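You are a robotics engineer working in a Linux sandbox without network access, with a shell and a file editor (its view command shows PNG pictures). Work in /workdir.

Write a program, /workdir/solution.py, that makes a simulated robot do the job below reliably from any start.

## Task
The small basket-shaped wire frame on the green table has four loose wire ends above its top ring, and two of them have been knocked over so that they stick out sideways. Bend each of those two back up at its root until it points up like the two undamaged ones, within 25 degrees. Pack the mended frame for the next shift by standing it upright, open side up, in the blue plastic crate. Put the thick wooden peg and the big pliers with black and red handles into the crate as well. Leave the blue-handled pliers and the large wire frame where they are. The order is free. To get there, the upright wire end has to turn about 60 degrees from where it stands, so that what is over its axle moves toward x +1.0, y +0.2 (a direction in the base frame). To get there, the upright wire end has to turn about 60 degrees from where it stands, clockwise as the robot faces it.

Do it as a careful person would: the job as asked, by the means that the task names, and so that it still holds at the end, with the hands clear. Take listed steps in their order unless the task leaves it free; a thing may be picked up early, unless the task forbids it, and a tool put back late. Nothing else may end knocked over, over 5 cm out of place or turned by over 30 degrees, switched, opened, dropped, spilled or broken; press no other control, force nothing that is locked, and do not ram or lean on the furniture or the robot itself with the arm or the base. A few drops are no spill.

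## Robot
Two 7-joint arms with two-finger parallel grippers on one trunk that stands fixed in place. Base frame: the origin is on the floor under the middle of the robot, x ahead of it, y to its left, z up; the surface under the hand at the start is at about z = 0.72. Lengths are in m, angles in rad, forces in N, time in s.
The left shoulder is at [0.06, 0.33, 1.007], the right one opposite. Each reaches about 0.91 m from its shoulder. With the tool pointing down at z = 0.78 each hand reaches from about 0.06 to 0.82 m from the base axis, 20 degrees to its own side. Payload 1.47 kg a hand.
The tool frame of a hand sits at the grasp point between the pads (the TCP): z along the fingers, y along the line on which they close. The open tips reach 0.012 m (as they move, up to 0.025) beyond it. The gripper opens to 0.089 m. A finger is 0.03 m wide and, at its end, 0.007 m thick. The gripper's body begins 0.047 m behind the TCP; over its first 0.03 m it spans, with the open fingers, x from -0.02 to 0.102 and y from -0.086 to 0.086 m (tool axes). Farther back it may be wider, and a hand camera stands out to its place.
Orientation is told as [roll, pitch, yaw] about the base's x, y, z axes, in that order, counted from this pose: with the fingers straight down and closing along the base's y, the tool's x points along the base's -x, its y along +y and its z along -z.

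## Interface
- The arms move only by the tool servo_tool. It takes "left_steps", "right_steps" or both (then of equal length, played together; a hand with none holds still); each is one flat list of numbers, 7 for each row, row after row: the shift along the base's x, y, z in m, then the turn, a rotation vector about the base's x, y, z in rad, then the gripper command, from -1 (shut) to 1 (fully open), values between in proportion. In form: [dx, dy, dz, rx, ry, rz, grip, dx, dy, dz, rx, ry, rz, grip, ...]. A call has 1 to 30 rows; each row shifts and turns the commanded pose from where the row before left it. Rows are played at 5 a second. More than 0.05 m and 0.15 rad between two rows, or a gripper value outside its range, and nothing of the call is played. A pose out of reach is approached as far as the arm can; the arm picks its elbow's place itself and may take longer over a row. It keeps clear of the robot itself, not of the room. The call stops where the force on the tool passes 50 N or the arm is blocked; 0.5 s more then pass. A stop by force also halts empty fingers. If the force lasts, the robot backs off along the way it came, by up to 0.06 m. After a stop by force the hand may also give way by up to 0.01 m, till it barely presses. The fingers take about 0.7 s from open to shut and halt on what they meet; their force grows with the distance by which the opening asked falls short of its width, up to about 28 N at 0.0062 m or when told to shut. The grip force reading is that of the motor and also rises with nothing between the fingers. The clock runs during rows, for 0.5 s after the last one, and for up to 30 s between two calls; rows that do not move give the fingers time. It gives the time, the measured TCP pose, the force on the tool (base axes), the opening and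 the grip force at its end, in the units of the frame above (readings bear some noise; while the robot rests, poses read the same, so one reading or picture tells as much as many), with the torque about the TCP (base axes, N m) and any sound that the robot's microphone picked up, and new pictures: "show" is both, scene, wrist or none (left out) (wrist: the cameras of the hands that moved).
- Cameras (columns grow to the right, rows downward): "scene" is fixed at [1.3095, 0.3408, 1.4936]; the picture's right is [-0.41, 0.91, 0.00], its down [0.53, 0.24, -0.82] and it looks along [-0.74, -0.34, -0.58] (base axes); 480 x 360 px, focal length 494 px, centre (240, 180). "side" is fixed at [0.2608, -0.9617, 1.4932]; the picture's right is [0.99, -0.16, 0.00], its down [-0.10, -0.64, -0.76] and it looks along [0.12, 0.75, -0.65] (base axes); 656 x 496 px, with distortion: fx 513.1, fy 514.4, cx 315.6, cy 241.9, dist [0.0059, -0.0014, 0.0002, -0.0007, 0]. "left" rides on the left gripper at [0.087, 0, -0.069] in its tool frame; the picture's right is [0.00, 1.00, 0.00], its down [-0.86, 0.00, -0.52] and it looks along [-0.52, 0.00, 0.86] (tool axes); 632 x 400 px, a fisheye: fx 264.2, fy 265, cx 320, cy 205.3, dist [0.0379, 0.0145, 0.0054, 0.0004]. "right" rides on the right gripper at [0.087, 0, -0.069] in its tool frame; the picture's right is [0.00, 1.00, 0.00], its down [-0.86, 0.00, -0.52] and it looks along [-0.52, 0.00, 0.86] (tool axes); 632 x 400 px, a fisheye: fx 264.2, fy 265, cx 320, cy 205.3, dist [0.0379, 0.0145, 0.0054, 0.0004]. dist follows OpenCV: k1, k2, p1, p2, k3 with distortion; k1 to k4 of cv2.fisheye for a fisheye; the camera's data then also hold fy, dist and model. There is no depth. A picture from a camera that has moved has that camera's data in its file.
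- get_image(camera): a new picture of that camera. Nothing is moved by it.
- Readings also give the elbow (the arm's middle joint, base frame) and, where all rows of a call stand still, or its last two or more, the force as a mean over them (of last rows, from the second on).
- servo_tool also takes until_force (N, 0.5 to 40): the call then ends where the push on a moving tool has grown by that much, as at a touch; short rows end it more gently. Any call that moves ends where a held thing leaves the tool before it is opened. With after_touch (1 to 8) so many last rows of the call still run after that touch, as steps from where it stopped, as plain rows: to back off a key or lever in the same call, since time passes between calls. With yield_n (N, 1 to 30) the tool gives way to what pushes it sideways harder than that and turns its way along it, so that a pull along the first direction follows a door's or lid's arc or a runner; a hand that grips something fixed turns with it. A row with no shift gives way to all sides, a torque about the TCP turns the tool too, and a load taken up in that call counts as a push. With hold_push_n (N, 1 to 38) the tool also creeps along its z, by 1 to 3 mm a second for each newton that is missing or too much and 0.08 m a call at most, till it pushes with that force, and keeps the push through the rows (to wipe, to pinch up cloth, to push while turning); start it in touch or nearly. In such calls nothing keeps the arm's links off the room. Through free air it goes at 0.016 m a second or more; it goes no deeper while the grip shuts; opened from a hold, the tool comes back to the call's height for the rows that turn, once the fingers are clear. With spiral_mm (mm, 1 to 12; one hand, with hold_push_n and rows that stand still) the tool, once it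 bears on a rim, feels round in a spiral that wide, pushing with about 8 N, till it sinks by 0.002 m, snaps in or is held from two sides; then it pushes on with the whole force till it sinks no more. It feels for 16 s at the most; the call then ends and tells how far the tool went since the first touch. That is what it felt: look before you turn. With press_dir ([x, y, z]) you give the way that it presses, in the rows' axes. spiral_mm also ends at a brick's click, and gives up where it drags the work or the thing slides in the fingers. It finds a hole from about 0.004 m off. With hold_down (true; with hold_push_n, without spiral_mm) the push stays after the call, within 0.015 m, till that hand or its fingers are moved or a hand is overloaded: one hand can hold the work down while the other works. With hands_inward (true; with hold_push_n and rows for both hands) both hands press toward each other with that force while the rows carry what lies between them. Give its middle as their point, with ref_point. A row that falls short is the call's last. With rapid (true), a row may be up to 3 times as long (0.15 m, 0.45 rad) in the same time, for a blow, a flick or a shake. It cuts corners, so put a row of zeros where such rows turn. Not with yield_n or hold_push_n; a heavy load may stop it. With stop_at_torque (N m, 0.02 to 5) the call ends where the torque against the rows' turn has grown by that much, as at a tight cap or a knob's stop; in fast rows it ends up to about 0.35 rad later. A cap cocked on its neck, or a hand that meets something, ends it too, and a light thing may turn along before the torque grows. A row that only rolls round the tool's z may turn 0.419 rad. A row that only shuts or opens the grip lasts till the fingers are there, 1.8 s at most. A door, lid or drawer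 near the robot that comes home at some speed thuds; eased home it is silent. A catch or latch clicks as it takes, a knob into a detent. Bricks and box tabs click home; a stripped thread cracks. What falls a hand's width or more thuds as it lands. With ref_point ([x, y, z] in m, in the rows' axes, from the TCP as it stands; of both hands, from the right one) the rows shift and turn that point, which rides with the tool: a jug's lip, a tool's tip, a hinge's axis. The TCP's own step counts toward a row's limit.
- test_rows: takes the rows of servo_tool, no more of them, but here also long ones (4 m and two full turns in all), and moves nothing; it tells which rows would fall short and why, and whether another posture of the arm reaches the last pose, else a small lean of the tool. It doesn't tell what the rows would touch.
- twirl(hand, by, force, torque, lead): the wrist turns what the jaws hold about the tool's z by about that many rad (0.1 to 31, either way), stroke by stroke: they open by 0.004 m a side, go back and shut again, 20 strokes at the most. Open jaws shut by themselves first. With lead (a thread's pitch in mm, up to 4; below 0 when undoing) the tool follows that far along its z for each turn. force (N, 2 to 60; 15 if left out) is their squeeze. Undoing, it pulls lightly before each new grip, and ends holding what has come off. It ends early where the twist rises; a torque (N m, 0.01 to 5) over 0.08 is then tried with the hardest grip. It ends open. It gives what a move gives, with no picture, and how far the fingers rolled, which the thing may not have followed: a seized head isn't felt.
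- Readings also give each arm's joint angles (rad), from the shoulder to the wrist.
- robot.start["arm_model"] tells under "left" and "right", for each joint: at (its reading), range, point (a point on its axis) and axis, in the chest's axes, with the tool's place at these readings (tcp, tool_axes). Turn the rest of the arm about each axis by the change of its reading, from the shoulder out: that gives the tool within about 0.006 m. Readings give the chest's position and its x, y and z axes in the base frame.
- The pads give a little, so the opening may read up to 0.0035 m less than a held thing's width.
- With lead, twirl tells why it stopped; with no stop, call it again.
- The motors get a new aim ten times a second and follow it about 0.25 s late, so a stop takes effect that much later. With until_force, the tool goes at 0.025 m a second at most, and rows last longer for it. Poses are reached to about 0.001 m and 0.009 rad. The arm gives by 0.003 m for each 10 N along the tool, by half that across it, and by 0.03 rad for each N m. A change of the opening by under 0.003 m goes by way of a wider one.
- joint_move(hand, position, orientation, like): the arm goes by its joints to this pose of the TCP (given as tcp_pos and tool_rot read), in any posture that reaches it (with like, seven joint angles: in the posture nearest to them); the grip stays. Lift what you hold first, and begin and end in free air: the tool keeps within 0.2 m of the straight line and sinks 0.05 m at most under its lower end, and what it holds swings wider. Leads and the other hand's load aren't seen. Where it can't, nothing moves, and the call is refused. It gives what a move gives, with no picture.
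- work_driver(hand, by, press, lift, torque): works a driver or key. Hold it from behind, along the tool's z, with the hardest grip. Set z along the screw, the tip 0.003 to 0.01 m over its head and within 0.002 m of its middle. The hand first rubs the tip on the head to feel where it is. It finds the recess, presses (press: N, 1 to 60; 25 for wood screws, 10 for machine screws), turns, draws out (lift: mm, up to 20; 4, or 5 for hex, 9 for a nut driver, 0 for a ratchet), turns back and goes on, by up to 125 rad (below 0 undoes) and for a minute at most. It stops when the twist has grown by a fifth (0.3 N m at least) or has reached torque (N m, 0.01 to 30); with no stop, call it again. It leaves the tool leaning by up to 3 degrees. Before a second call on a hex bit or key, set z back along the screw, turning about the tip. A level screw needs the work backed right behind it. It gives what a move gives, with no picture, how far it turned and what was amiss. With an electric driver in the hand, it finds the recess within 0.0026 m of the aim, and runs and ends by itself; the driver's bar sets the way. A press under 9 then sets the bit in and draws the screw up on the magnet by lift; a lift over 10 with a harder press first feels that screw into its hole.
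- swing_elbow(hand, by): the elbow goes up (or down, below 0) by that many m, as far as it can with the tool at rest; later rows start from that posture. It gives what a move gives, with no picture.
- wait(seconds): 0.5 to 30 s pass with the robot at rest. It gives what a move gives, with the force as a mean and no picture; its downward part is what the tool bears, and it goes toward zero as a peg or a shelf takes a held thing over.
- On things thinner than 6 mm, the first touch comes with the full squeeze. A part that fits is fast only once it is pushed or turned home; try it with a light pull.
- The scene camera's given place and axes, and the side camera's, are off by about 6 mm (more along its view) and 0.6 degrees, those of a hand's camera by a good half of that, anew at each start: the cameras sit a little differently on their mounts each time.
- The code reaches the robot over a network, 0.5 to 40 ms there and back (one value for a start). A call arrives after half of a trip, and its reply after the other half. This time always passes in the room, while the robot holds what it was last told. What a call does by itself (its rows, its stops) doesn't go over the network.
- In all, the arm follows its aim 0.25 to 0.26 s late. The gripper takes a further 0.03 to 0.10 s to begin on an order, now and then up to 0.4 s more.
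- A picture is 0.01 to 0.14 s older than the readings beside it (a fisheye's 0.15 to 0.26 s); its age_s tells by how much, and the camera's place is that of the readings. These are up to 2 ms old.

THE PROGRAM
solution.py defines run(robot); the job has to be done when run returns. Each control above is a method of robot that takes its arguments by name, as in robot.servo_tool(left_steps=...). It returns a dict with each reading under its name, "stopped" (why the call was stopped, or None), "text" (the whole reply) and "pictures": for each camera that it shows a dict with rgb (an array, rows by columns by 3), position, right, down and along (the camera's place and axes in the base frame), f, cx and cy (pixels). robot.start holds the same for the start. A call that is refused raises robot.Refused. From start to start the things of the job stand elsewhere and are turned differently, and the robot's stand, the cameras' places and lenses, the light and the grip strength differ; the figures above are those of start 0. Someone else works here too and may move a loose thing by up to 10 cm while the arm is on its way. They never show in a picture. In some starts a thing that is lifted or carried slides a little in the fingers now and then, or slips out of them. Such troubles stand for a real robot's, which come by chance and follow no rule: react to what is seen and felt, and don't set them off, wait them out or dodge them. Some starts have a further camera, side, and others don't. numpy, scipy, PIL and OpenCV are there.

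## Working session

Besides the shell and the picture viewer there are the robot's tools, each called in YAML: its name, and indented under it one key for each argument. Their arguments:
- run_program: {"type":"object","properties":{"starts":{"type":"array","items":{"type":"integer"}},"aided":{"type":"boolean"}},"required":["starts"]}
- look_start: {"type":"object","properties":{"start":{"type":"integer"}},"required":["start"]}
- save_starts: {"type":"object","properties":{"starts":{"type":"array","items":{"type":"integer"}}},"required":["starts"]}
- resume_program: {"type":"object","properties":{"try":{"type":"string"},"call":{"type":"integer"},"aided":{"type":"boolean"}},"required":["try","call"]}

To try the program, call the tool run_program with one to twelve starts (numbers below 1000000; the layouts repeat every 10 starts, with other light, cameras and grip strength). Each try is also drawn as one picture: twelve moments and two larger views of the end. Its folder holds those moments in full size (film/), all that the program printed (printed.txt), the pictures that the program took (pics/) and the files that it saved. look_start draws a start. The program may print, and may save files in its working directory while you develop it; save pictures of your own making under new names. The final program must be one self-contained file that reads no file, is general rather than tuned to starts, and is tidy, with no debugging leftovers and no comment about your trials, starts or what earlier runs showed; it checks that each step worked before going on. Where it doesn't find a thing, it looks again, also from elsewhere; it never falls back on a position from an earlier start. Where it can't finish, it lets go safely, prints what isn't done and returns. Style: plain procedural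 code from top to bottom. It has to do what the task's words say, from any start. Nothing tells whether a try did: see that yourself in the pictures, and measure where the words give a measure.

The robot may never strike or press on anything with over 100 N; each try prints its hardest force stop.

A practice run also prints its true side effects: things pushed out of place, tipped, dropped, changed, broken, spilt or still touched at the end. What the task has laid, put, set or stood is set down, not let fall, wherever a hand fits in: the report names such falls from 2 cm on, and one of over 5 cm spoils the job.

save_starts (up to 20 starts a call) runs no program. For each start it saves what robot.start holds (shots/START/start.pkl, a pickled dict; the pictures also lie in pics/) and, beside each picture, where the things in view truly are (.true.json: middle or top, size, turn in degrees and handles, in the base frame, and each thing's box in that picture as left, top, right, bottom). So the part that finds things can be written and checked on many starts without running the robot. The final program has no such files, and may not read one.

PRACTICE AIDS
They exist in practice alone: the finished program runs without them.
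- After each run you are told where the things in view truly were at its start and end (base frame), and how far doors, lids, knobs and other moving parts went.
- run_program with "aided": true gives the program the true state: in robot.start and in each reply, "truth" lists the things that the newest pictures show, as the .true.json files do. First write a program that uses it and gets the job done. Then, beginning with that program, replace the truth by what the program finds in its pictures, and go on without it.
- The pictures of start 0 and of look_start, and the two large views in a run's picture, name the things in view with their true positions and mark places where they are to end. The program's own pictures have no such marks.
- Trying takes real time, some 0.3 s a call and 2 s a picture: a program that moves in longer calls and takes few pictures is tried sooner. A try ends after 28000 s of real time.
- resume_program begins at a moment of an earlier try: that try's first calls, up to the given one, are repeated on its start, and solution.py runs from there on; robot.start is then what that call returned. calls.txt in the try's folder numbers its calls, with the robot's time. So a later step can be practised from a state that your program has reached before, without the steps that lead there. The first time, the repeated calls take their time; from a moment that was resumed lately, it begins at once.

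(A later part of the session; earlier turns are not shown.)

```bash
cd /workdir && cat build.sh && ./build.sh dev && wc -l solution.py p*.py && cat p1_head.py
```

```text
#!/bin/bash
# build.sh dev  -> with logging wrapper; build.sh -> final
cd /workdir
if [ "$1" = dev ]; then cat p1_head.py p2_see.py p3_move.py p4_job.py p5_dev.py > solution.py; else cat p1_head.py p2_see.py p3_move.py p4_job.py > solution.py; fi
python3 -c "import solution" && wc -l solution.py
1418 solution.py
  1418 solution.py
    75 p1_head.py
   351 p2_see.py
   292 p3_move.py
   616 p4_job.py
    84 p5_dev.py
  2836 total
"""Mend the small wire frame and pack it into the crate with the peg and the big pliers."""
import contextlib
import itertools

import cv2
import numpy as np
from scipy import ndimage, optimize
from scipy.spatial.transform import Rotation

# Sizes of the things (m, rad).
TABLE = 0.72
RINGS = ((0.0853, 0.0993), (0.0794, 0.0496), (0.0668, 0.0006))  # radius and height, top ring first
RING_R, RING_H = RINGS[0]
END_LENGTH, UPRIGHT = 0.082, np.radians(3.5)  # a wire end, and the outward lean of an undamaged one
GIVE = np.radians(3)  # how far the fingers swing before a wire end follows
PIVOT = 0.052  # from the middle of the pliers to their joint
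PEG_R, PEG_H = 0.02, 0.12
CRATE_HALF = np.array([0.2, 0.15])
CRATE_H, CRATE_WALL, CRATE_FLOOR = 0.172, 0.019, 0.013
BIG_R, BIG_H = 0.19, 0.30

# The robot.
SIDE = {"left": 1, "right": -1}
SHOULDER = np.array([0.06, 0.33, 1.007])
OPEN = 0.089
LIFT = 0.04  # how high a thing is carried over the table
UP = np.array([0.0, 0.0, 1.0])
DOWN_POSE = np.diag([-1.0, 1.0, -1.0])

# For each grip, the opening on the way to it, and the least and greatest opening once it holds.
GRIPS = {"ring": (0.04, 0.001, 0.012), "straight": (0.075, 0.033, 0.046), "aslant": (0.066, 0.033, 0.046),
         "both handles": (0.086, 0.055, 0.068), "one handle": (0.036, 0.011, 0.024), "neck": (0.086, 0.03, 0.068)}
# Ways to pinch a wire end (degrees): the closing line's skew from the end's axle, and the wire's slant on the pads.
# The greater the skew, the less the stroke depends on friction, but the further the hand has to lean.
PINCHES = ((90, 0), (70, 20), (-70, 20), (52, 35), (-52, 35))

# What is known while the job runs.
NOW = {}    # the latest readings
ASKED = {}  # for each hand, the opening last asked for
SEEN = {}   # the things that stand or lie somewhere, by name
HELD = {}   # for each hand that holds a thing: its name, how it stood, the pose that gripped it, the opening
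CLOTH = {}  # a grid over the table, and the pictures' votes for bare cloth at each of its points
SNAGS = []  # grip poses on the way to which a hand met something


class Failed(Exception):
    """A step could not be done."""


class Lost(Failed):
    """A thing is not to be seen from anywhere."""


def heading(angle):
    angle = np.asarray(angle, float)
    return np.stack([np.cos(angle), np.sin(angle), np.zeros_like(angle)], -1)


def wrap(angle):
    return (angle + np.pi) % (2 * np.pi) - np.pi


def turned(vector):
    return Rotation.from_rotvec(vector).as_matrix()


def circle(count):
    return np.linspace(0, 2 * np.pi, count, endpoint=False)


def apart(a, b):
    """Level distance between two places."""
    return np.hypot(a[0] - b[0], a[1] - b[1])
```

```bash
cd /workdir && cat p4_job.py
```

```text
# ---------------------------------------------------------------- looking

FINDERS = {"frame": find_rings, "peg": find_peg, "pliers": find_pliers}
ENOUGH = {"crate": 0.9, "big frame": 0.35, "frame": 0.6, "peg": 0.7, "pliers": 0.62}
MIDDLE, EXTENT, CELL = np.array([0.55, 0.0, TABLE]), np.array([0.4, 0.8]), 0.005
# Where a hand looks out from: x, y to its own side, z, yaw to its own side.
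LOOKOUTS = ((0.5, 0.0, 1.12, 0.0), (0.42, 0.42, 1.15, 0.5), (0.45, 0.2, 1.15, 1.57), (0.32, 0.5, 1.15, 2.2),
            (0.64, 0.15, 1.1, 0.3), (0.3, 0.05, 1.1, 0.0))


def hands():
    """The hand on the crate's side, and the other one."""
    return ("right", "left") if "crate" in SEEN and SEEN["crate"]["at"][1] < 0 else ("left", "right")


def use(robot, hand):
    """Get the other arm out of the way, and this one ready."""
    park(robot, "left" if hand == "right" else "right")
    unwind(robot, hand)


def look(robot, hand):
    """Take a picture with a hand's camera; one with a clear view of the table votes on where the cloth is bare."""
    NOW.update(robot.wait(seconds=0.5))   # a picture is older than the readings
    pose = pose_now(hand)
    pic = robot.get_image(camera=hand)["pictures"][hand]
    pic = prepare(pic, pose[:3], axes_of(pose), NOW[hand + "_grip_width"])
    if hand in HELD and HELD[hand][0] == "frame":   # its wires would cut up the crate's outline
        pic["blue"] = cv2.morphologyEx(pic["blue"], cv2.MORPH_CLOSE, np.ones((21, 21), np.uint8))
    elif hand in HELD:
        load = project(pic, pose[:3] + load_points(hand) @ axes_of(pose).T)
        cv2.fillConvexPoly(pic["valid"], cv2.convexHull(load.astype(np.int32)), 0)
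    elif pose[2] > 0.96 and not in_crate(pose[:3]):
        pixels = project(pic, CLOTH["grid"])
        bare, shown = (ndimage.minimum_filter(sample(layer, pixels), 5) > 0.5
                       for layer in (pic["green"] * (ndimage.maximum_filter(pic["ridge"], 3) < 0.06), pic["valid"]))
        CLOTH["votes"] += (bare - 0.3 * shown) / np.sum((CLOTH["grid"] - pic["position"]) ** 2, -1)
    return pic


def look_out(robot, hand, lookout):
    x, y, z, yaw = lookout
    use(robot, hand)
    travel(robot, hand, make_pose((x, SIDE[hand] * y, z), SIDE[hand] * yaw), exact=False)
    return look(robot, hand)


def look_down(robot, hand, at, z, yaws, short=0.0, tried=()):
    """Look from over a place (or short of it), as far as the arm reaches and with a yaw not yet tried if it can.

    Gives the picture and the yaw.
    """
    inward = (SHOULDER * (1, SIDE[hand], 1) - at) * (1, 1, 0)
    inward /= np.linalg.norm(inward)
    options = []
    for yaw, pull, rise in itertools.product(yaws, np.arange(0, 0.3, 0.03), (0, 0.04, 0.1)):
        place = (at[0], at[1], z + rise) + pull * inward - short * heading(yaw)
        cost = 0.1 * (pull + rise) + 0.1 * sum(np.cos(yaw - old) > 0.6 for old in tried)
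        options.append(([make_pose(place, yaw)], cost, None))
    pose = first_reachable(robot, ranked(hand, options, hand_points(OPEN), wanted=0.04))["poses"][0]
    travel(robot, hand, pose, exact=False)
    return look(robot, hand), pose[3]


def floor_at(point):
    return TABLE + CRATE_FLOOR * in_crate(point)


def find(name, pic, centre, half):
    """The peg, the pliers or the small frame near a place in a picture, or None."""
    thing = FINDERS[name](pic, centre, half, floor_at(centre))
    if thing["score"] > 0.3 and floor_at(thing["at"]) != thing["at"][2]:
        thing = FINDERS[name](pic, thing["at"], 0.04, floor_at(thing["at"]))
    if thing["score"] < ENOUGH[name]:
        return None
    if name == "frame":
        thing["yaw"], thing["leans"], thing["sure"] = find_ends([(pic, thing["foot"])])
    return thing


def survey(robot):
    """Find roughly where everything is."""
    for hand, lookout in [("left", LOOKOUTS[0]), ("right", LOOKOUTS[1])] + [(h, l) for l in LOOKOUTS for h in SIDE]:
        pic = look_out(robot, hand, lookout)
        found = {name: find(name, pic, MIDDLE, EXTENT) for name in FINDERS if name not in SEEN}
        if "crate" not in SEEN:
            found["crate"] = find_crate(pic)
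        elif "big frame" not in SEEN and hand == hands()[1]:
            found["big frame"] = find_big_frame(pic)
        SEEN.update({name: thing for name, thing in found.items() if thing and thing["score"] >= ENOUGH[name]})
        if len(SEEN) == len(ENOUGH):
            break
    if "crate" not in SEEN:
        raise Lost("no picture shows the crate")
    locate_crate(robot)
    for name in ("frame", "peg"):
        if name in SEEN:
            locate(robot, name)
    return True


def search(robot, name):
    """Look for a lost thing from all lookouts."""
    for hand in hands():
        for lookout in LOOKOUTS:
            thing = find(name, look_out(robot, hand, lookout), MIDDLE, EXTENT)
            if thing:
                return thing
    raise Lost(f"no picture shows the {name}")


def locate_crate(robot):
    """Measure the crate from two opposite sides, so that the camera's errors cancel."""
    hand, fits, tried = hands()[0], [], []
    use(robot, hand)
    for turns in ([1.57, -1.57], [1.57, -1.57], [0.5, -0.5, 2.6, -2.6], [0.5, -0.5, 2.6, -2.6]):
        pic, yaw = look_down(robot, hand, SEEN["crate"]["at"], 1.1, SEEN["crate"]["yaw"] + np.array(turns), 0.0, tried)
        tried.append(yaw)
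        crate = find_crate(pic)
        if crate["score"] >= ENOUGH["crate"]:
            fits = [fit for fit in fits if apart(fit["at"], crate["at"]) < 0.035] + [crate]
            SEEN["crate"] = {key: np.mean([fit[key] for fit in fits], 0) for key in crate}
        if len(fits) == 2:
            break
    if not fits:
        raise Lost("the crate could not be measured")


def locate(robot, name):
    """Measure a thing from close by; of the frame also how its wire ends stand, from two to four sides."""
    guess, tried, views, misses = SEEN.get(name) or search(robot, name), [], [], 0
    for _ in range(10):
        packer, helper = hands()
        near = in_crate(guess["at"]) or apart(guess["at"], SHOULDER * (1, SIDE[packer], 1)) < 0.76
        hand = packer if near else helper
        use(robot, hand)
        yaws = guess["yaw"] + np.pi / 4 + circle(4) if name == "frame" else circle(12)
        pic, yaw = look_down(robot, hand, guess["at"], 0.98, yaws, 0.05 * (name == "frame" or misses > 0), tried)
        tried.append(yaw)
        thing = find(name, pic, guess["at"], 0.2)
        if thing is None:
            misses += 1
            if misses == 6:
                break
            if misses == 3:
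                guess, tried, views = search(robot, name), [], []
            continue
        moved = apart(thing["at"], guess["at"])
        guess = SEEN[name] = thing
        CLOTH["votes"][gap(CLOTH["grid"], set(SEEN) - {name}) < 0.035] = 1000   # nothing else lies there
        if moved > (0.02 if views else 0.05):
            tried, views = [], []
        elif name != "frame":
            return
        else:
            views.append((pic, thing["foot"]))
            thing["at"][:2] = np.mean([foot[:2] for _, foot in views], 0)
            thing["yaw"], thing["leans"], thing["sure"] = find_ends(views)
            if len(views) == 4 or (len(views) > 1 and thing["sure"] > 0.1):
                return
    raise Lost(f"the {name} could not be measured")


def confirm(robot, hand, name):
    """Make sure that a thing still is where it was measured; give the small shift that this picture suggests."""
    thing = SEEN[name]
    again = FINDERS[name](look(robot, hand), thing["at"], 0.04, thing["at"][2])
    if (again["score"] < 0.4 or apart(again["at"], thing["at"]) > 0.02
            or abs(np.sin(again.get("yaw", thing["yaw"]) - thing["yaw"])) > 0.15):
        raise Failed(f"the picture no longer shows the {name} in place")
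    shift = (again["at"] - thing["at"]) * (0.5 if name == "frame" else 1.0)
    if name == "pliers":   # lengthwise, a close view is less sure
        shift -= 0.6 * (shift @ heading(thing["yaw"])) * heading(thing["yaw"])
    thing["at"] = thing["at"] + shift
    return shift


# ---------------------------------------------------------------- picking up

def grasp_options(grip, thing):
    """Poses that grip a thing, with their costs."""
    at, yaw = thing["at"], thing["yaw"]
    if grip == "ring":
        return [(make_pose(at + (RING_R - 0.002) * heading(azimuth) + (RING_H - 0.013) * UP,
                           azimuth + side * np.pi / 2, np.radians(8), azimuth), 0)
                for azimuth in yaw + np.pi / 4 + circle(4) for side in (-1, 1)]
    if grip in ("both handles", "neck"):   # where the pliers balance, fingertips on the table; or to shut them first
        along, height = (-0.019, 0.02) if grip == "both handles" else (0.02, 0.023)
        return [(make_pose(laid([along, 0], at + height * UP, yaw), yaw + flip), 0.001 * flip)
                for flip in (0, np.pi) if (thing["spread"] > 0.15) == (grip == "neck")]
    if grip == "one handle":
        return [(make_pose(laid(opened([-0.018, side * 0.022], thing["spread"]), at + 0.0245 * UP, yaw),
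                           yaw - side * (0.12 + thing["spread"] / 2) + flip), 0.001 * flip)
                for side in (-1, 1) for flip in (0, np.pi)]
    if thing["standing"]:
        leans, aside = ((0, -0.2), 0.0) if grip == "straight" else ((0.26, -0.26, 0.52, -0.52), 0.013)
        return [(make_pose(at + 0.092 * UP + aside * lean * heading(turn), turn, lean, turn), 0.025 * abs(lean))
                for turn in circle(24) for lean in leans]
    return [(make_pose(laid([along, 0], at + 0.028 * UP, end), end + flip, 10 * along, end), 0.2 * along)
            for along in ([0.0] if grip == "straight" else [0.015, 0.03]) for end in (yaw, yaw + np.pi) for flip in (0, np.pi)]


def snags_at(pose):
    return sum(apart(pose, old) < 0.015 and np.abs(axes_of(pose) - axes_of(old)).max() < 0.3 for old in SNAGS)


def plan_grasp(robot, name):
    """The best way to grip a thing, with the hand on the crate's side if that has room for it.

    Its poses are above the thing, just over it and on it; its label is the grip.
    """
    grips = {"frame": ["ring"], "peg": ["straight", "aslant"], "pliers": ["both handles", "neck", "one handle"]}[name]
    skip = ("basket",) if name == "frame" else (name,)
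    for least, hand, grip in itertools.product((0.008, 0.002, -0.005), hands(), grips):
        options = []
        for pose, cost in grasp_options(grip, SEEN[name]):
            back = -axes_of(pose)[:, 2] if name == "peg" else UP
            options.append(([shifted(pose, by * back) for by in (0.09, 0.03, 0.0)], cost, grip))
        plans = [plan for plan in ranked(hand, options, hand_points(GRIPS[grip][0]), skip)
                 if plan["room"] - 0.012 * snags_at(plan["poses"][-1]) > least]
        if plans:
            use(robot, hand)
            plan = first_reachable(robot, plans, needed=False)
            if plan:
                above = plan["poses"][0]
                asides = [([shifted(above, 0.03 * heading(a))], 0.005, None) for a in circle(12)] + [([above], 0, None)]
                plan["poses"][0] = ranked(hand, asides, hand_points(OPEN), skip, wanted=0.02)[0]["poses"][0]
                return plan
    raise Failed(f"neither hand gets at the {name}")


def pick(robot, name):
    """Pick a thing up; pliers that gape are only pressed shut."""
    plan = plan_grasp(robot, name)
    hand, (above, over, on), (opening, least, most) = plan["hand"], plan["poses"], GRIPS[plan["label"]]
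    travel(robot, hand, above)
    shift = confirm(robot, hand, name)
    over, on = shifted(over, shift), shifted(on, shift)
    set_fingers(robot, hand, opening)
    if glide(robot, hand, [over], until_force=6) or glide(robot, hand, [on], 0.003, until_force=5):
        if pose_now(hand)[2] > on[2] + 0.005:
            SNAGS.append(on)
            raise Failed(f"the hand met something on its way to the {name}")
    if name == "frame":
        confirm(robot, hand, name)
    if name == "pliers" and pliers_shown(look(robot, hand), SEEN[name]) < 0.65:
        raise Failed("the picture does not show the pliers between the fingers")
    width = set_fingers(robot, hand, *np.arange(opening - 0.008, least, -0.008), 0.0)
    if plan["label"] == "neck":
        get_clear(robot)
        return
    if not least < width < most:
        raise Failed(f"the fingers missed the {name}")
    HELD[hand] = name, SEEN.pop(name), pose_now(hand), width
    move(robot, hand, on + (over - on) * LIFT / (over - on)[2], 0.008, exact=False)


# ---------------------------------------------------------------- putting down

def carried_to(hand, at, turn):
    """The hand's pose that sets what it holds at a place, turned about the vertical."""
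    _, thing, pose, _ = HELD[hand]
    spin = turned(turn * UP)
    return np.array([*(at + spin @ (pose[:3] - thing["at"])), pose[3] + turn, *(spin[:2, :2] @ pose[4:])])


def crate_spots(hand):
    """Places in the crate, turns and costs: peg in a near corner, frame at the far end, pliers across between them."""
    name, thing, pose, _ = HELD[hand]
    crate = SEEN["crate"]
    if name == "pliers":
        best = (-0.06 - 0.07 * thing["spread"], 0)
        places = plane(best, (0.036, 0.018), 0.006, 0)
        turns = crate["yaw"] - thing["yaw"] + np.array([np.pi / 2, -np.pi / 2])
    elif name == "frame":
        places, best, turns = plane((0.03, 0), (0.06, 0.03), 0.01, 0), (0.075, 0), crate["yaw"] - pose[3] + circle(8)
    elif thing["standing"]:
        places, best, turns = plane((-0.07, 0), (0.07, 0.09), 0.01, 0), (-0.13, 0.04), crate["yaw"] - pose[3] + circle(4)
    else:
        places, best = plane((-0.05, 0), (0.06, 0.06), 0.01, 0), (-0.11, 0)
        turns = crate["yaw"] - thing["yaw"] + circle(4)
    weights = (0.7, 0.1) if name == "peg" else (0.3, 0.02)
    return [(laid((u, v), crate["at"] + CRATE_FLOOR * UP, crate["yaw"]), turn, np.abs((u - best[0], abs(v) - best[1])) @ weights)
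            for u, v, _ in places.reshape(-1, 3) for turn in turns]


def bare_room():
    """For each point of the table's grid, how far the cloth is bare around it."""
    parts, _ = ndimage.label(CLOTH["votes"] <= 0)
    bare = (parts == 0) | (np.bincount(parts.ravel()) < 80)[parts]
    return ndimage.distance_transform_edt(np.pad(bare, 1))[1:-1, 1:-1] * CELL


def on_cloth(values, points):
    """The values of the table's grid under some points."""
    return ndimage.map_coordinates(values, np.moveaxis((points - CLOTH["grid"][0, 0])[..., :2] / CELL, -1, 0), order=0)


def table_spots(name, thing):
    """Free places on the table that both hands reach, with turns and costs, best first."""
    room = bare_room()
    places = CLOTH["grid"][::4, ::4][room[::4, ::4] > 0.03]
    beyond = np.linalg.norm((np.abs(places) - SHOULDER * (1, -1, 1))[:, :2], axis=1) - (0.76 if name == "frame" else 0.7)
    places, beyond, spots = places[beyond < 0], beyond[beyond < 0], []
    for turn in wrap(circle(18)) if name != "peg" or not thing["standing"] else [0.0]:
        points = places[:, None] + (outline(name, thing) - thing["at"])[::2] @ turned(turn * UP).T
        free = on_cloth(room, points[:, points[0, :, 2] < TABLE + 0.06]).min(1)
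        clear = np.min([gap(points + rise * UP, (name,)).min(1) for rise in (0, 0.1, 0.125)], 0)
        costs = (0.5 * np.maximum(0.1 - free, 0) + 0.5 * np.maximum(0.08 - clear, 0) + 0.2 * np.maximum(beyond + 0.04, 0)
                 + 0.02 * np.linalg.norm(places - thing["at"], axis=1) + 0.005 * abs(turn) * (name == "pliers"))
        fits = np.minimum(free, clear) > (0.012 if name == "frame" else 0.022)
        spots += [(at, turn, cost) for at, cost in zip(places[fits], costs[fits])]
    return sorted(spots, key=lambda spot: spot[2])


def carry(robot, hand, goal):
    """Take what a hand holds to a pose, low and over bare cloth for as much of the way as can be."""
    start, load = pose_now(hand), load_points(hand)
    room = np.minimum(bare_room(), gap(CLOTH["grid"] + 0.02 * UP))

    def risk(way):
        poses = poses_along(start, way)
        height = poses[:, 2] - min(start[2], goal[2])
        free = on_cloth(room, poses[:, None, :3] + load[::3] @ np.swapaxes(axes_of(poses), 1, 2)).min(1)
        sweeps = (height < 0.04) & (free < 0.008) & (HELD[hand][0] != "pliers")   # should it slide down
        return np.sum(0.05 + height + 3 * np.maximum(0.06 + 0.2 * height - free, 0) + sweeps)

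    points = np.vstack([hand_points(HELD[hand][3]), load])
    at_ends = clearance([start, goal], points)
    wanted = min(0.02, at_ends - max(at_ends / 2, 0.003))
    stops = plane((start + goal) / 2, np.abs(goal - start)[:2] / 2 + 0.1, 0.02, 0).reshape(-1, 3)
    plain = way_to(hand, goal)
    ways = [[np.array([*at[:2], start[2], *first[3:]]), np.array([*at[:2], goal[2], *second[3:]]), goal]
            for at in [start, *stops[on_cloth(room, stops) > 0.012]]
            for first, second in ((start, start), (start, goal), (goal, goal))]
    for way in sorted([plain, *ways], key=risk):
        poses = poses_along(start, way)
        if way is plain or (for_hand(hand, poses)[1] > 0 and clearance(poses[::4], points) > wanted
                            and clearance(poses, points) > wanted):
            break
    follow(robot, hand, way)


def confirm_crate(robot, hand):
    """Make sure, from above it, that the crate still stands where it was measured."""
    crate, pose = SEEN["crate"], pose_now(hand)
    if find_crate(look(robot, hand), crate)["score"] < 0.9:
        with contextlib.suppress(Lost):
            locate_crate(robot)
        if apart(crate["at"], SEEN["crate"]["at"]) > 0.018 or abs(crate["yaw"] - SEEN["crate"]["yaw"]) > 0.08:
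            raise Failed("the crate is no longer where it was")
        travel(robot, hand, pose)


def release_opening(hand):
    name, _, _, width = HELD[hand]
    return min(width + (0.03 if name == "frame" else 0.018), OPEN)


def plan_put(robot, hand, spots):
    """The best of some spots for what a hand holds, or None; the poses are above it and on it."""
    name, thing, *_ = HELD[hand]
    options = []
    for at, turn, cost in spots:
        pose = carried_to(hand, at, turn)
        height = CRATE_H + (0.035 if name == "frame" else 0.06) if in_crate(at) else LIFT
        options.append(([shifted(pose, height * UP), pose], cost, (at, turn)))
    points = np.vstack([hand_points(release_opening(hand)), load_points(hand)])
    plans = [plan for plan in ranked(hand, options, points) if plan["room"] > 0]
    if not plans and name == "peg" and not thing["standing"]:   # it may lie on the pliers
        plans = [plan for plan in ranked(hand, options, points, ("pliers",)) if plan["room"] > 0]
    return first_reachable(robot, plans, needed=False)


def put(robot, hand, spots=()):
    """Set what a hand holds down at the best of some spots, or else on the table, and draw the hand back."""
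    name, thing, *_ = HELD[hand]
    release = release_opening(hand)
    plan = plan_put(robot, hand, spots) or plan_put(robot, hand, table_spots(name, thing)[:400])
    if not plan:
        raise Failed(f"there is no place for the {name}")
    (above, down), (at, turn) = plan["poses"], plan["label"]
    carry(robot, hand, above)
    if in_crate(at):
        confirm_crate(robot, hand)
        if glide(robot, hand, [shifted(down, LIFT * UP)], until_force=5) and pose_now(hand)[2] > down[2] + 0.06:
            raise Failed(f"the {name} met something on its way into the crate")
    if not glide(robot, hand, [shifted(down, -0.02 * UP)], 0.002, until_force=3):
        raise Failed(f"the {name} did not come to rest")
    del HELD[hand]
    SEEN[name] = dict(thing, at=at, yaw=thing["yaw"] + turn)
    set_fingers(robot, hand, release)
    move(robot, hand, shifted(pose_now(hand), 0.04 * UP), 0.015, exact=False)
    move(robot, hand, shifted(down, max(above[2] - down[2], 0.11) * UP), exact=False)
    set_fingers(robot, hand, OPEN)


def put_aside(robot):
    """Set what is held down on the table."""
    for hand in list(HELD):
        put(robot, hand)


def get_clear(robot):
    """After a mishap: lift both hands clear, and open those that hold nothing."""
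    for hand in SIDE:
        if hand not in HELD and ASKED[hand] < 0.035:
            set_fingers(robot, hand, min(NOW[hand + "_grip_width"] + 0.025, OPEN))
        pose = pose_now(hand)
        if pose[2] < 0.95:
            back = backed(pose, 0.075)
            glide(robot, hand, [back, shifted(back, max(0.95 - back[2], 0) * UP)], 0.02)
        if hand not in HELD and ASKED[hand] < OPEN:
            set_fingers(robot, hand, OPEN)


# ---------------------------------------------------------------- bending

def pinch_poses(frame, index, leans, skew, across, flip):
    """Poses that hold a wire end at each of some leans, with one of the PINCHES."""
    azimuth = frame["yaw"] + index * np.pi / 2
    root, axle = frame["at"] + RING_R * heading(azimuth) + (RING_H + 0.002) * UP, heading(azimuth + np.pi / 2)
    wire, inward = end_direction(azimuth, [leans, leans - np.pi / 2])
    y = flip * (np.cos(skew) * axle + np.sin(skew) * inward)
    z = -np.cos(across) * wire - np.sin(across) * (np.cos(skew) * inward - np.sin(skew) * axle)
    return poses_of(root + 0.041 * wire, np.stack([np.cross(y, z), y, z], -1))


def stroke_plans(hand, index):
    """Ways to pinch a wire end and swing it up about its root; the poses are before, during and after the stroke."""
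    frame, options = SEEN["frame"], []
    swing = frame["leans"][index] - UPRIGHT + GIVE
    leans = frame["leans"][index] - np.linspace(0, swing, int(swing / 0.135) + 2)
    for (skew, across), flip in itertools.product(np.radians(PINCHES), (-1, 1)):
        poses = pinch_poses(frame, index, leans, skew, across, flip)
        steepest = np.hypot(*poses[:, 4:].T).max()
        if steepest < 1.2:
            cost = 0.01 * (steepest + np.cos(skew)) + 0.003 * (hand != hands()[0])
            options.append(([backed(poses[0], 0.075), *poses, backed(poses[-1], 0.075)], cost, (skew, across)))
    return ranked(hand, options, hand_points(0.036, first=2), (index,), wanted=0.02)


def easy_to_bend(indices, room, spare):
    """Whether each of these wire ends can be bent up in one stroke, with so much room and reach to spare."""
    return all(any(plan["room"] > room and plan["spare"] > spare for hand in hands() for plan in stroke_plans(hand, i))
               for i in indices)


def bending_spots(indices):
    """The best spots on the table where the frame's bent ends are easy to get at."""
    frame, spots = SEEN["frame"], []
    for at, turn, cost in table_spots("frame", frame)[:1500]:
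        SEEN["frame"] = dict(frame, at=at, yaw=frame["yaw"] + turn)
        if easy_to_bend(indices, 0.018, 0.02):
            spots.append((at, turn, cost))
            if len(spots) == 12:
                break
    SEEN["frame"] = frame
    return spots


def bend(robot, index):
    """One stroke on a wire end."""
    plans = max(([plan for plan in stroke_plans(hand, index) if plan["room"] > 0.003] for hand in hands()),
                key=lambda plans: plans[0]["merit"] if plans else -1)
    if not plans:
        raise Failed("there is no room to bend a wire end")
    hand = plans[0]["hand"]
    use(robot, hand)
    before, *arc, _ = first_reachable(robot, plans)["poses"]
    travel(robot, hand, before)
    start, *arc = shifted(np.array(arc), confirm(robot, hand, "frame"))
    set_fingers(robot, hand, 0.036)
    move(robot, hand, start, until_force=6)
    confirm(robot, hand, "frame")
    set_fingers(robot, hand, 0.0)
    stopped = glide(robot, hand, arc, turn=0.149)
    set_fingers(robot, hand, 0.036)
    move(robot, hand, backed(pose_now(hand), 0.075), 0.025, exact=False)
    set_fingers(robot, hand, OPEN)
    if stopped:
        raise Failed(f"the stroke was stopped: {stopped}")


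def bent_ends(limit):
    """Numbers of the wire ends that lean out by more than so many degrees, the worst first."""
    off = SEEN["frame"]["leans"] - UPRIGHT
    return [int(i) for i in np.argsort(-off) if off[i] > np.radians(limit)]


# ---------------------------------------------------------------- the job

def attempts(robot, step, count):
    """Repeat a step until it reports that all is well; mishaps are cleared up in between."""
    troubles = []
    for _ in range(count):
        try:
            if step():
                return True
        except (Failed, robot.Refused) as trouble:
            print("Trouble:", trouble)
            troubles.append(str(trouble))
            with contextlib.suppress(Failed, robot.Refused):
                get_clear(robot)
            if isinstance(trouble, Lost) or troubles.count(str(trouble)) > 3:
                break
    return False


def peg_crowds_relay():
    """Whether the peg takes up the place on the table at which the pliers have to change hands."""
    if not {"peg", "pliers"} <= set(SEEN) or apart(SEEN["pliers"]["at"], SHOULDER * (1, SIDE[hands()[0]], 1)) < 0.72:
        return False
    cramped = table_spots("pliers", SEEN["pliers"])
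    peg = SEEN.pop("peg")
    roomy = table_spots("pliers", SEEN["pliers"])
    SEEN["peg"] = peg
    return not cramped or cramped[0][2] > roomy[0][2] + 0.012


def packed(name):
    """Whether a thing is in the crate, and leaves the frame its place there."""
    if not in_crate(SEEN[name]["at"]):
        return False
    return ("frame" in SEEN and in_crate(SEEN["frame"]["at"])) or crate_place(outline(name, SEEN[name]))[:, 0].max() < 0.01


def pack(robot, name):
    """Bring a thing into the crate, by way of the table if only the far hand reaches it."""
    def step():
        if not HELD:
            locate(robot, name)
            if packed(name):
                return True
            pick(robot, name)
        packer = hands()[0]
        if packer in HELD and HELD[packer][0] == name:
            put(robot, packer, crate_spots(packer))
        else:
            put_aside(robot)
    return attempts(robot, step, 16)


def mend(robot):
    """Bend the wire ends up; the frame is first moved to a freer place where the hands lack room."""
    done = []

    def step():
        put_aside(robot)
        locate(robot, "frame")
        bent = bent_ends(10 if done.count("stroke") < 5 else 18)
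        if not bent:
            return True
        spots = done.count("move") < 3 and not easy_to_bend(bent, 0.01, 0.004) and bending_spots(bent)
        if spots:
            pick(robot, "frame")
            done.append("move")
            put(robot, *HELD, spots)
        else:
            bend(robot, bent[0])
            done.append("stroke")
    return attempts(robot, step, 14)


def still_to_do(robot):
    """Look into the crate, and list what is not as it should be."""
    undone = []
    for name in ("pliers", "peg", "frame"):
        if not attempts(robot, lambda: locate(robot, name) or True, 2) or not in_crate(SEEN[name]["at"]):
            undone.append(name)
    if "frame" not in SEEN or np.abs(SEEN["frame"]["leans"] - UPRIGHT).max() > np.radians(20):
        undone.append("wire ends")
    return undone


def let_go(robot):
    """Leave both hands empty and clear of everything."""
    with contextlib.suppress(Failed, robot.Refused):
        for hand in list(HELD):
            glide(robot, hand, [shifted(pose_now(hand), (TABLE - pose_now(hand)[2]) * UP)], 0.005, until_force=3)
            HELD.pop(hand)
            set_fingers(robot, hand, min(NOW[hand + "_grip_width"] + 0.02, OPEN))
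            get_clear(robot)
        for hand in SIDE:
            park(robot, hand)


def run(robot):
    for store in (NOW, ASKED, SEEN, HELD, CLOTH, SNAGS):
        store.clear()
    NOW.update(robot.start)
    ASKED.update(left=OPEN, right=OPEN)
    CLOTH["grid"] = plane(MIDDLE, EXTENT, CELL, TABLE)
    CLOTH["votes"] = np.zeros(CLOTH["grid"].shape[:2])
    undone = ["pliers", "peg", "wire ends", "frame"]
    attempts(robot, lambda: survey(robot), 2)
    for _ in range(2 if "crate" in SEEN else 0):
        if "pliers" in undone:
            if peg_crowds_relay():
                pack(robot, "peg")
            pack(robot, "pliers")
        if "wire ends" in undone:
            mend(robot)
        if "wire ends" in undone or "frame" in undone:
            pack(robot, "frame")
        if "peg" in undone:
            pack(robot, "peg")
        attempts(robot, lambda: put_aside(robot) or True, 3)
        undone = still_to_do(robot)
        if not undone:
            break
    let_go(robot)
    for name in undone:
        print("Not done:", "the wire ends do not all stand up" if name == "wire ends" else f"packing the {name}")
```

run_program:
  starts: [11,12]

```text
start 11: the program ran to its end; ended at 478 s after 285 calls; force stops 0; side effects: none; picture: runs/026_start11/film.png
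truly, at the start (base frame, m): small started wire frame middle [0.64, 0.05, 0.77], turned 180.0 degrees; crate top [0.681, 0.359, 0.733], turned 180.0 degrees; thick wooden mandrel middle [0.737, -0.137, 0.78], turned -18.0 degrees; combination pliers middle [0.397, -0.518, 0.728], turned 86.0 degrees
truly, at the end (base frame, m): small started wire frame middle [0.747, 0.354, 0.784], turned -149.0 degrees; crate top [0.677, 0.356, 0.733], turned 180.0 degrees; thick wooden mandrel middle [0.53, 0.266, 0.793], turned -82.0 degrees; combination pliers middle [0.579, 0.329, 0.741], turned -89.0 degrees; raised wire end middle [0.58, -0.417, 0.966], turned to -0.0 degrees (shut 0.0, open 178.0); raised wire end middle middle [0.595, -0.408, 0.977], turned to 0.0 degrees (shut 0.0, open 178.0); raised wire end tip middle [0.614, -0.393, 0.987], turned to -0.0 degrees (shut 0.0, open 178.0); long cut length of wire middle [0.37, 0.445, 0.721]; short cut length of wire middle [0.404, 0.41, 0.721]; middle cut length of wire middle [0.439, 0.43, 0.721]
truly, parts that move: pliers handle turns from 0 (shut) to 32 (open) degrees: 1 at the start, -0 to 6 on the way, 0.1 at the end; pliers handle turns from 0 (shut) to 32 (open) degrees: 1 at the start, 1 to 1 on the way, 1 at the end; pliers handle turns from 0 (shut) to 32 (open) degrees: 6 at the start, 6 to 6 on the way, 6 at the end; raised wire end turns from 0 (shut) to 178 (open) degrees: -0 at the start, -0 to -0 on the way, -0 at the end; raised wire end middle turns from 0 (shut) to 178 (open) degrees: 0 at the start, 0 to 0 on the way, 0 at the end; raised wire end tip turns from 0 (shut) to 178 (open) degrees: -0 at the start, -0 to -0 on the way, -0 at the end; upright wire end middle turns from 0 (shut)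 to 178 (open) degrees: 0 at the start, 0 to 0 on the way, 0 at the end; upright wire end tip turns from 0 (shut) to 178 (open) degrees: -0 at the start, -0 to 1.7 on the way, -0 at the end
Trouble: the pliers slipped out of the fingers

start 12: the program ran to its end; ended at 418 s after 259 calls; force stops 0; side effects: none; picture: runs/026_start12/film.png
truly, at the start (base frame, m): small started wire frame middle [0.59, 0.0, 0.77], turned 180.0 degrees; crate top [0.631, 0.309, 0.733], turned 180.0 degrees; thick wooden mandrel middle [0.625, -0.155, 0.78], turned -143.0 degrees; combination pliers middle [0.364, -0.282, 0.728], turned -82.0 degrees; raised wire end tip middle [0.564, -0.443, 0.987], turned to -0.0 degrees (shut 0.0, open 178.0); raised wire end middle middle [0.545, -0.458, 0.977], turned to 0.0 degrees (shut 0.0, open 178.0); small blue pliers middle [0.369, 0.05, 0.727], turned -85.0 degrees; pliers handle middle [0.393, 0.062, 0.726], turned to 6.0 degrees (shut 0.0, open 32.0)
truly, at the end (base frame, m): small started wire frame middle [0.701, 0.298, 0.784], turned -147.0 degrees; crate top [0.631, 0.309, 0.733], turned 180.0 degrees; thick wooden mandrel middle [0.501, 0.287, 0.793], turned 52.0 degrees; combination pliers middle [0.561, 0.305, 0.741], turned -89.0 degrees; raised wire end middle [0.53, -0.467, 0.966], turned to -0.0 degrees (shut 0.0, open 178.0); raised wire end middle middle [0.545, -0.458, 0.977], turned to 0.0 degrees (shut 0.0, open 178.0); raised wire end tip middle [0.564, -0.443, 0.987], turned to -0.0 degrees (shut 0.0, open 178.0); steel parts dish middle [0.38, 0.73, 0.741], turned 180.0 degrees; long cut length of wire middle [0.32, 0.395, 0.721]; wire S-hook middle [0.46, 0.62, 0.722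], turned -55.0 degrees; middle cut length of wire middle [0.389, 0.38, 0.721]; short cut length of wire middle [0.354, 0.36, 0.721]
truly, parts that move: raised wire end tip turns from 0 (shut) to 178 (open) degrees: -0 at the start, -0 to -0 on the way, -0 at the end; raised wire end middle turns from 0 (shut) to 178 (open) degrees: 0 at the start, 0 to 0 on the way, 0 at the end; pliers handle turns from 0 (shut) to 32 (open) degrees: 6 at the start, -0 to 6 on the way, -0 at the end; raised wire end turns from 0 (shut) to 178 (open) degrees: -0 at the start, -0 to -0 on the way, -0 at the end; short hooked wire end middle turns from 0 (shut) to 178 (open) degrees: 0 at the start, 0 to 0 on the way, 0 at the end; upright wire end tip turns from 0 (shut) to 178 (open) degrees: -0 at the start, -0 to -0 on the way, -0 at the end; upright wire end middle turns from 0 (shut) to 178 (open) degrees: 0 at the start, 0 to 0.3 on the way, 0.3 at the end; upright wire end tip turns from 0 (shut) to 178 (open) degrees: -0 at the start, -0 to -0 on the way, -0 at the end
```

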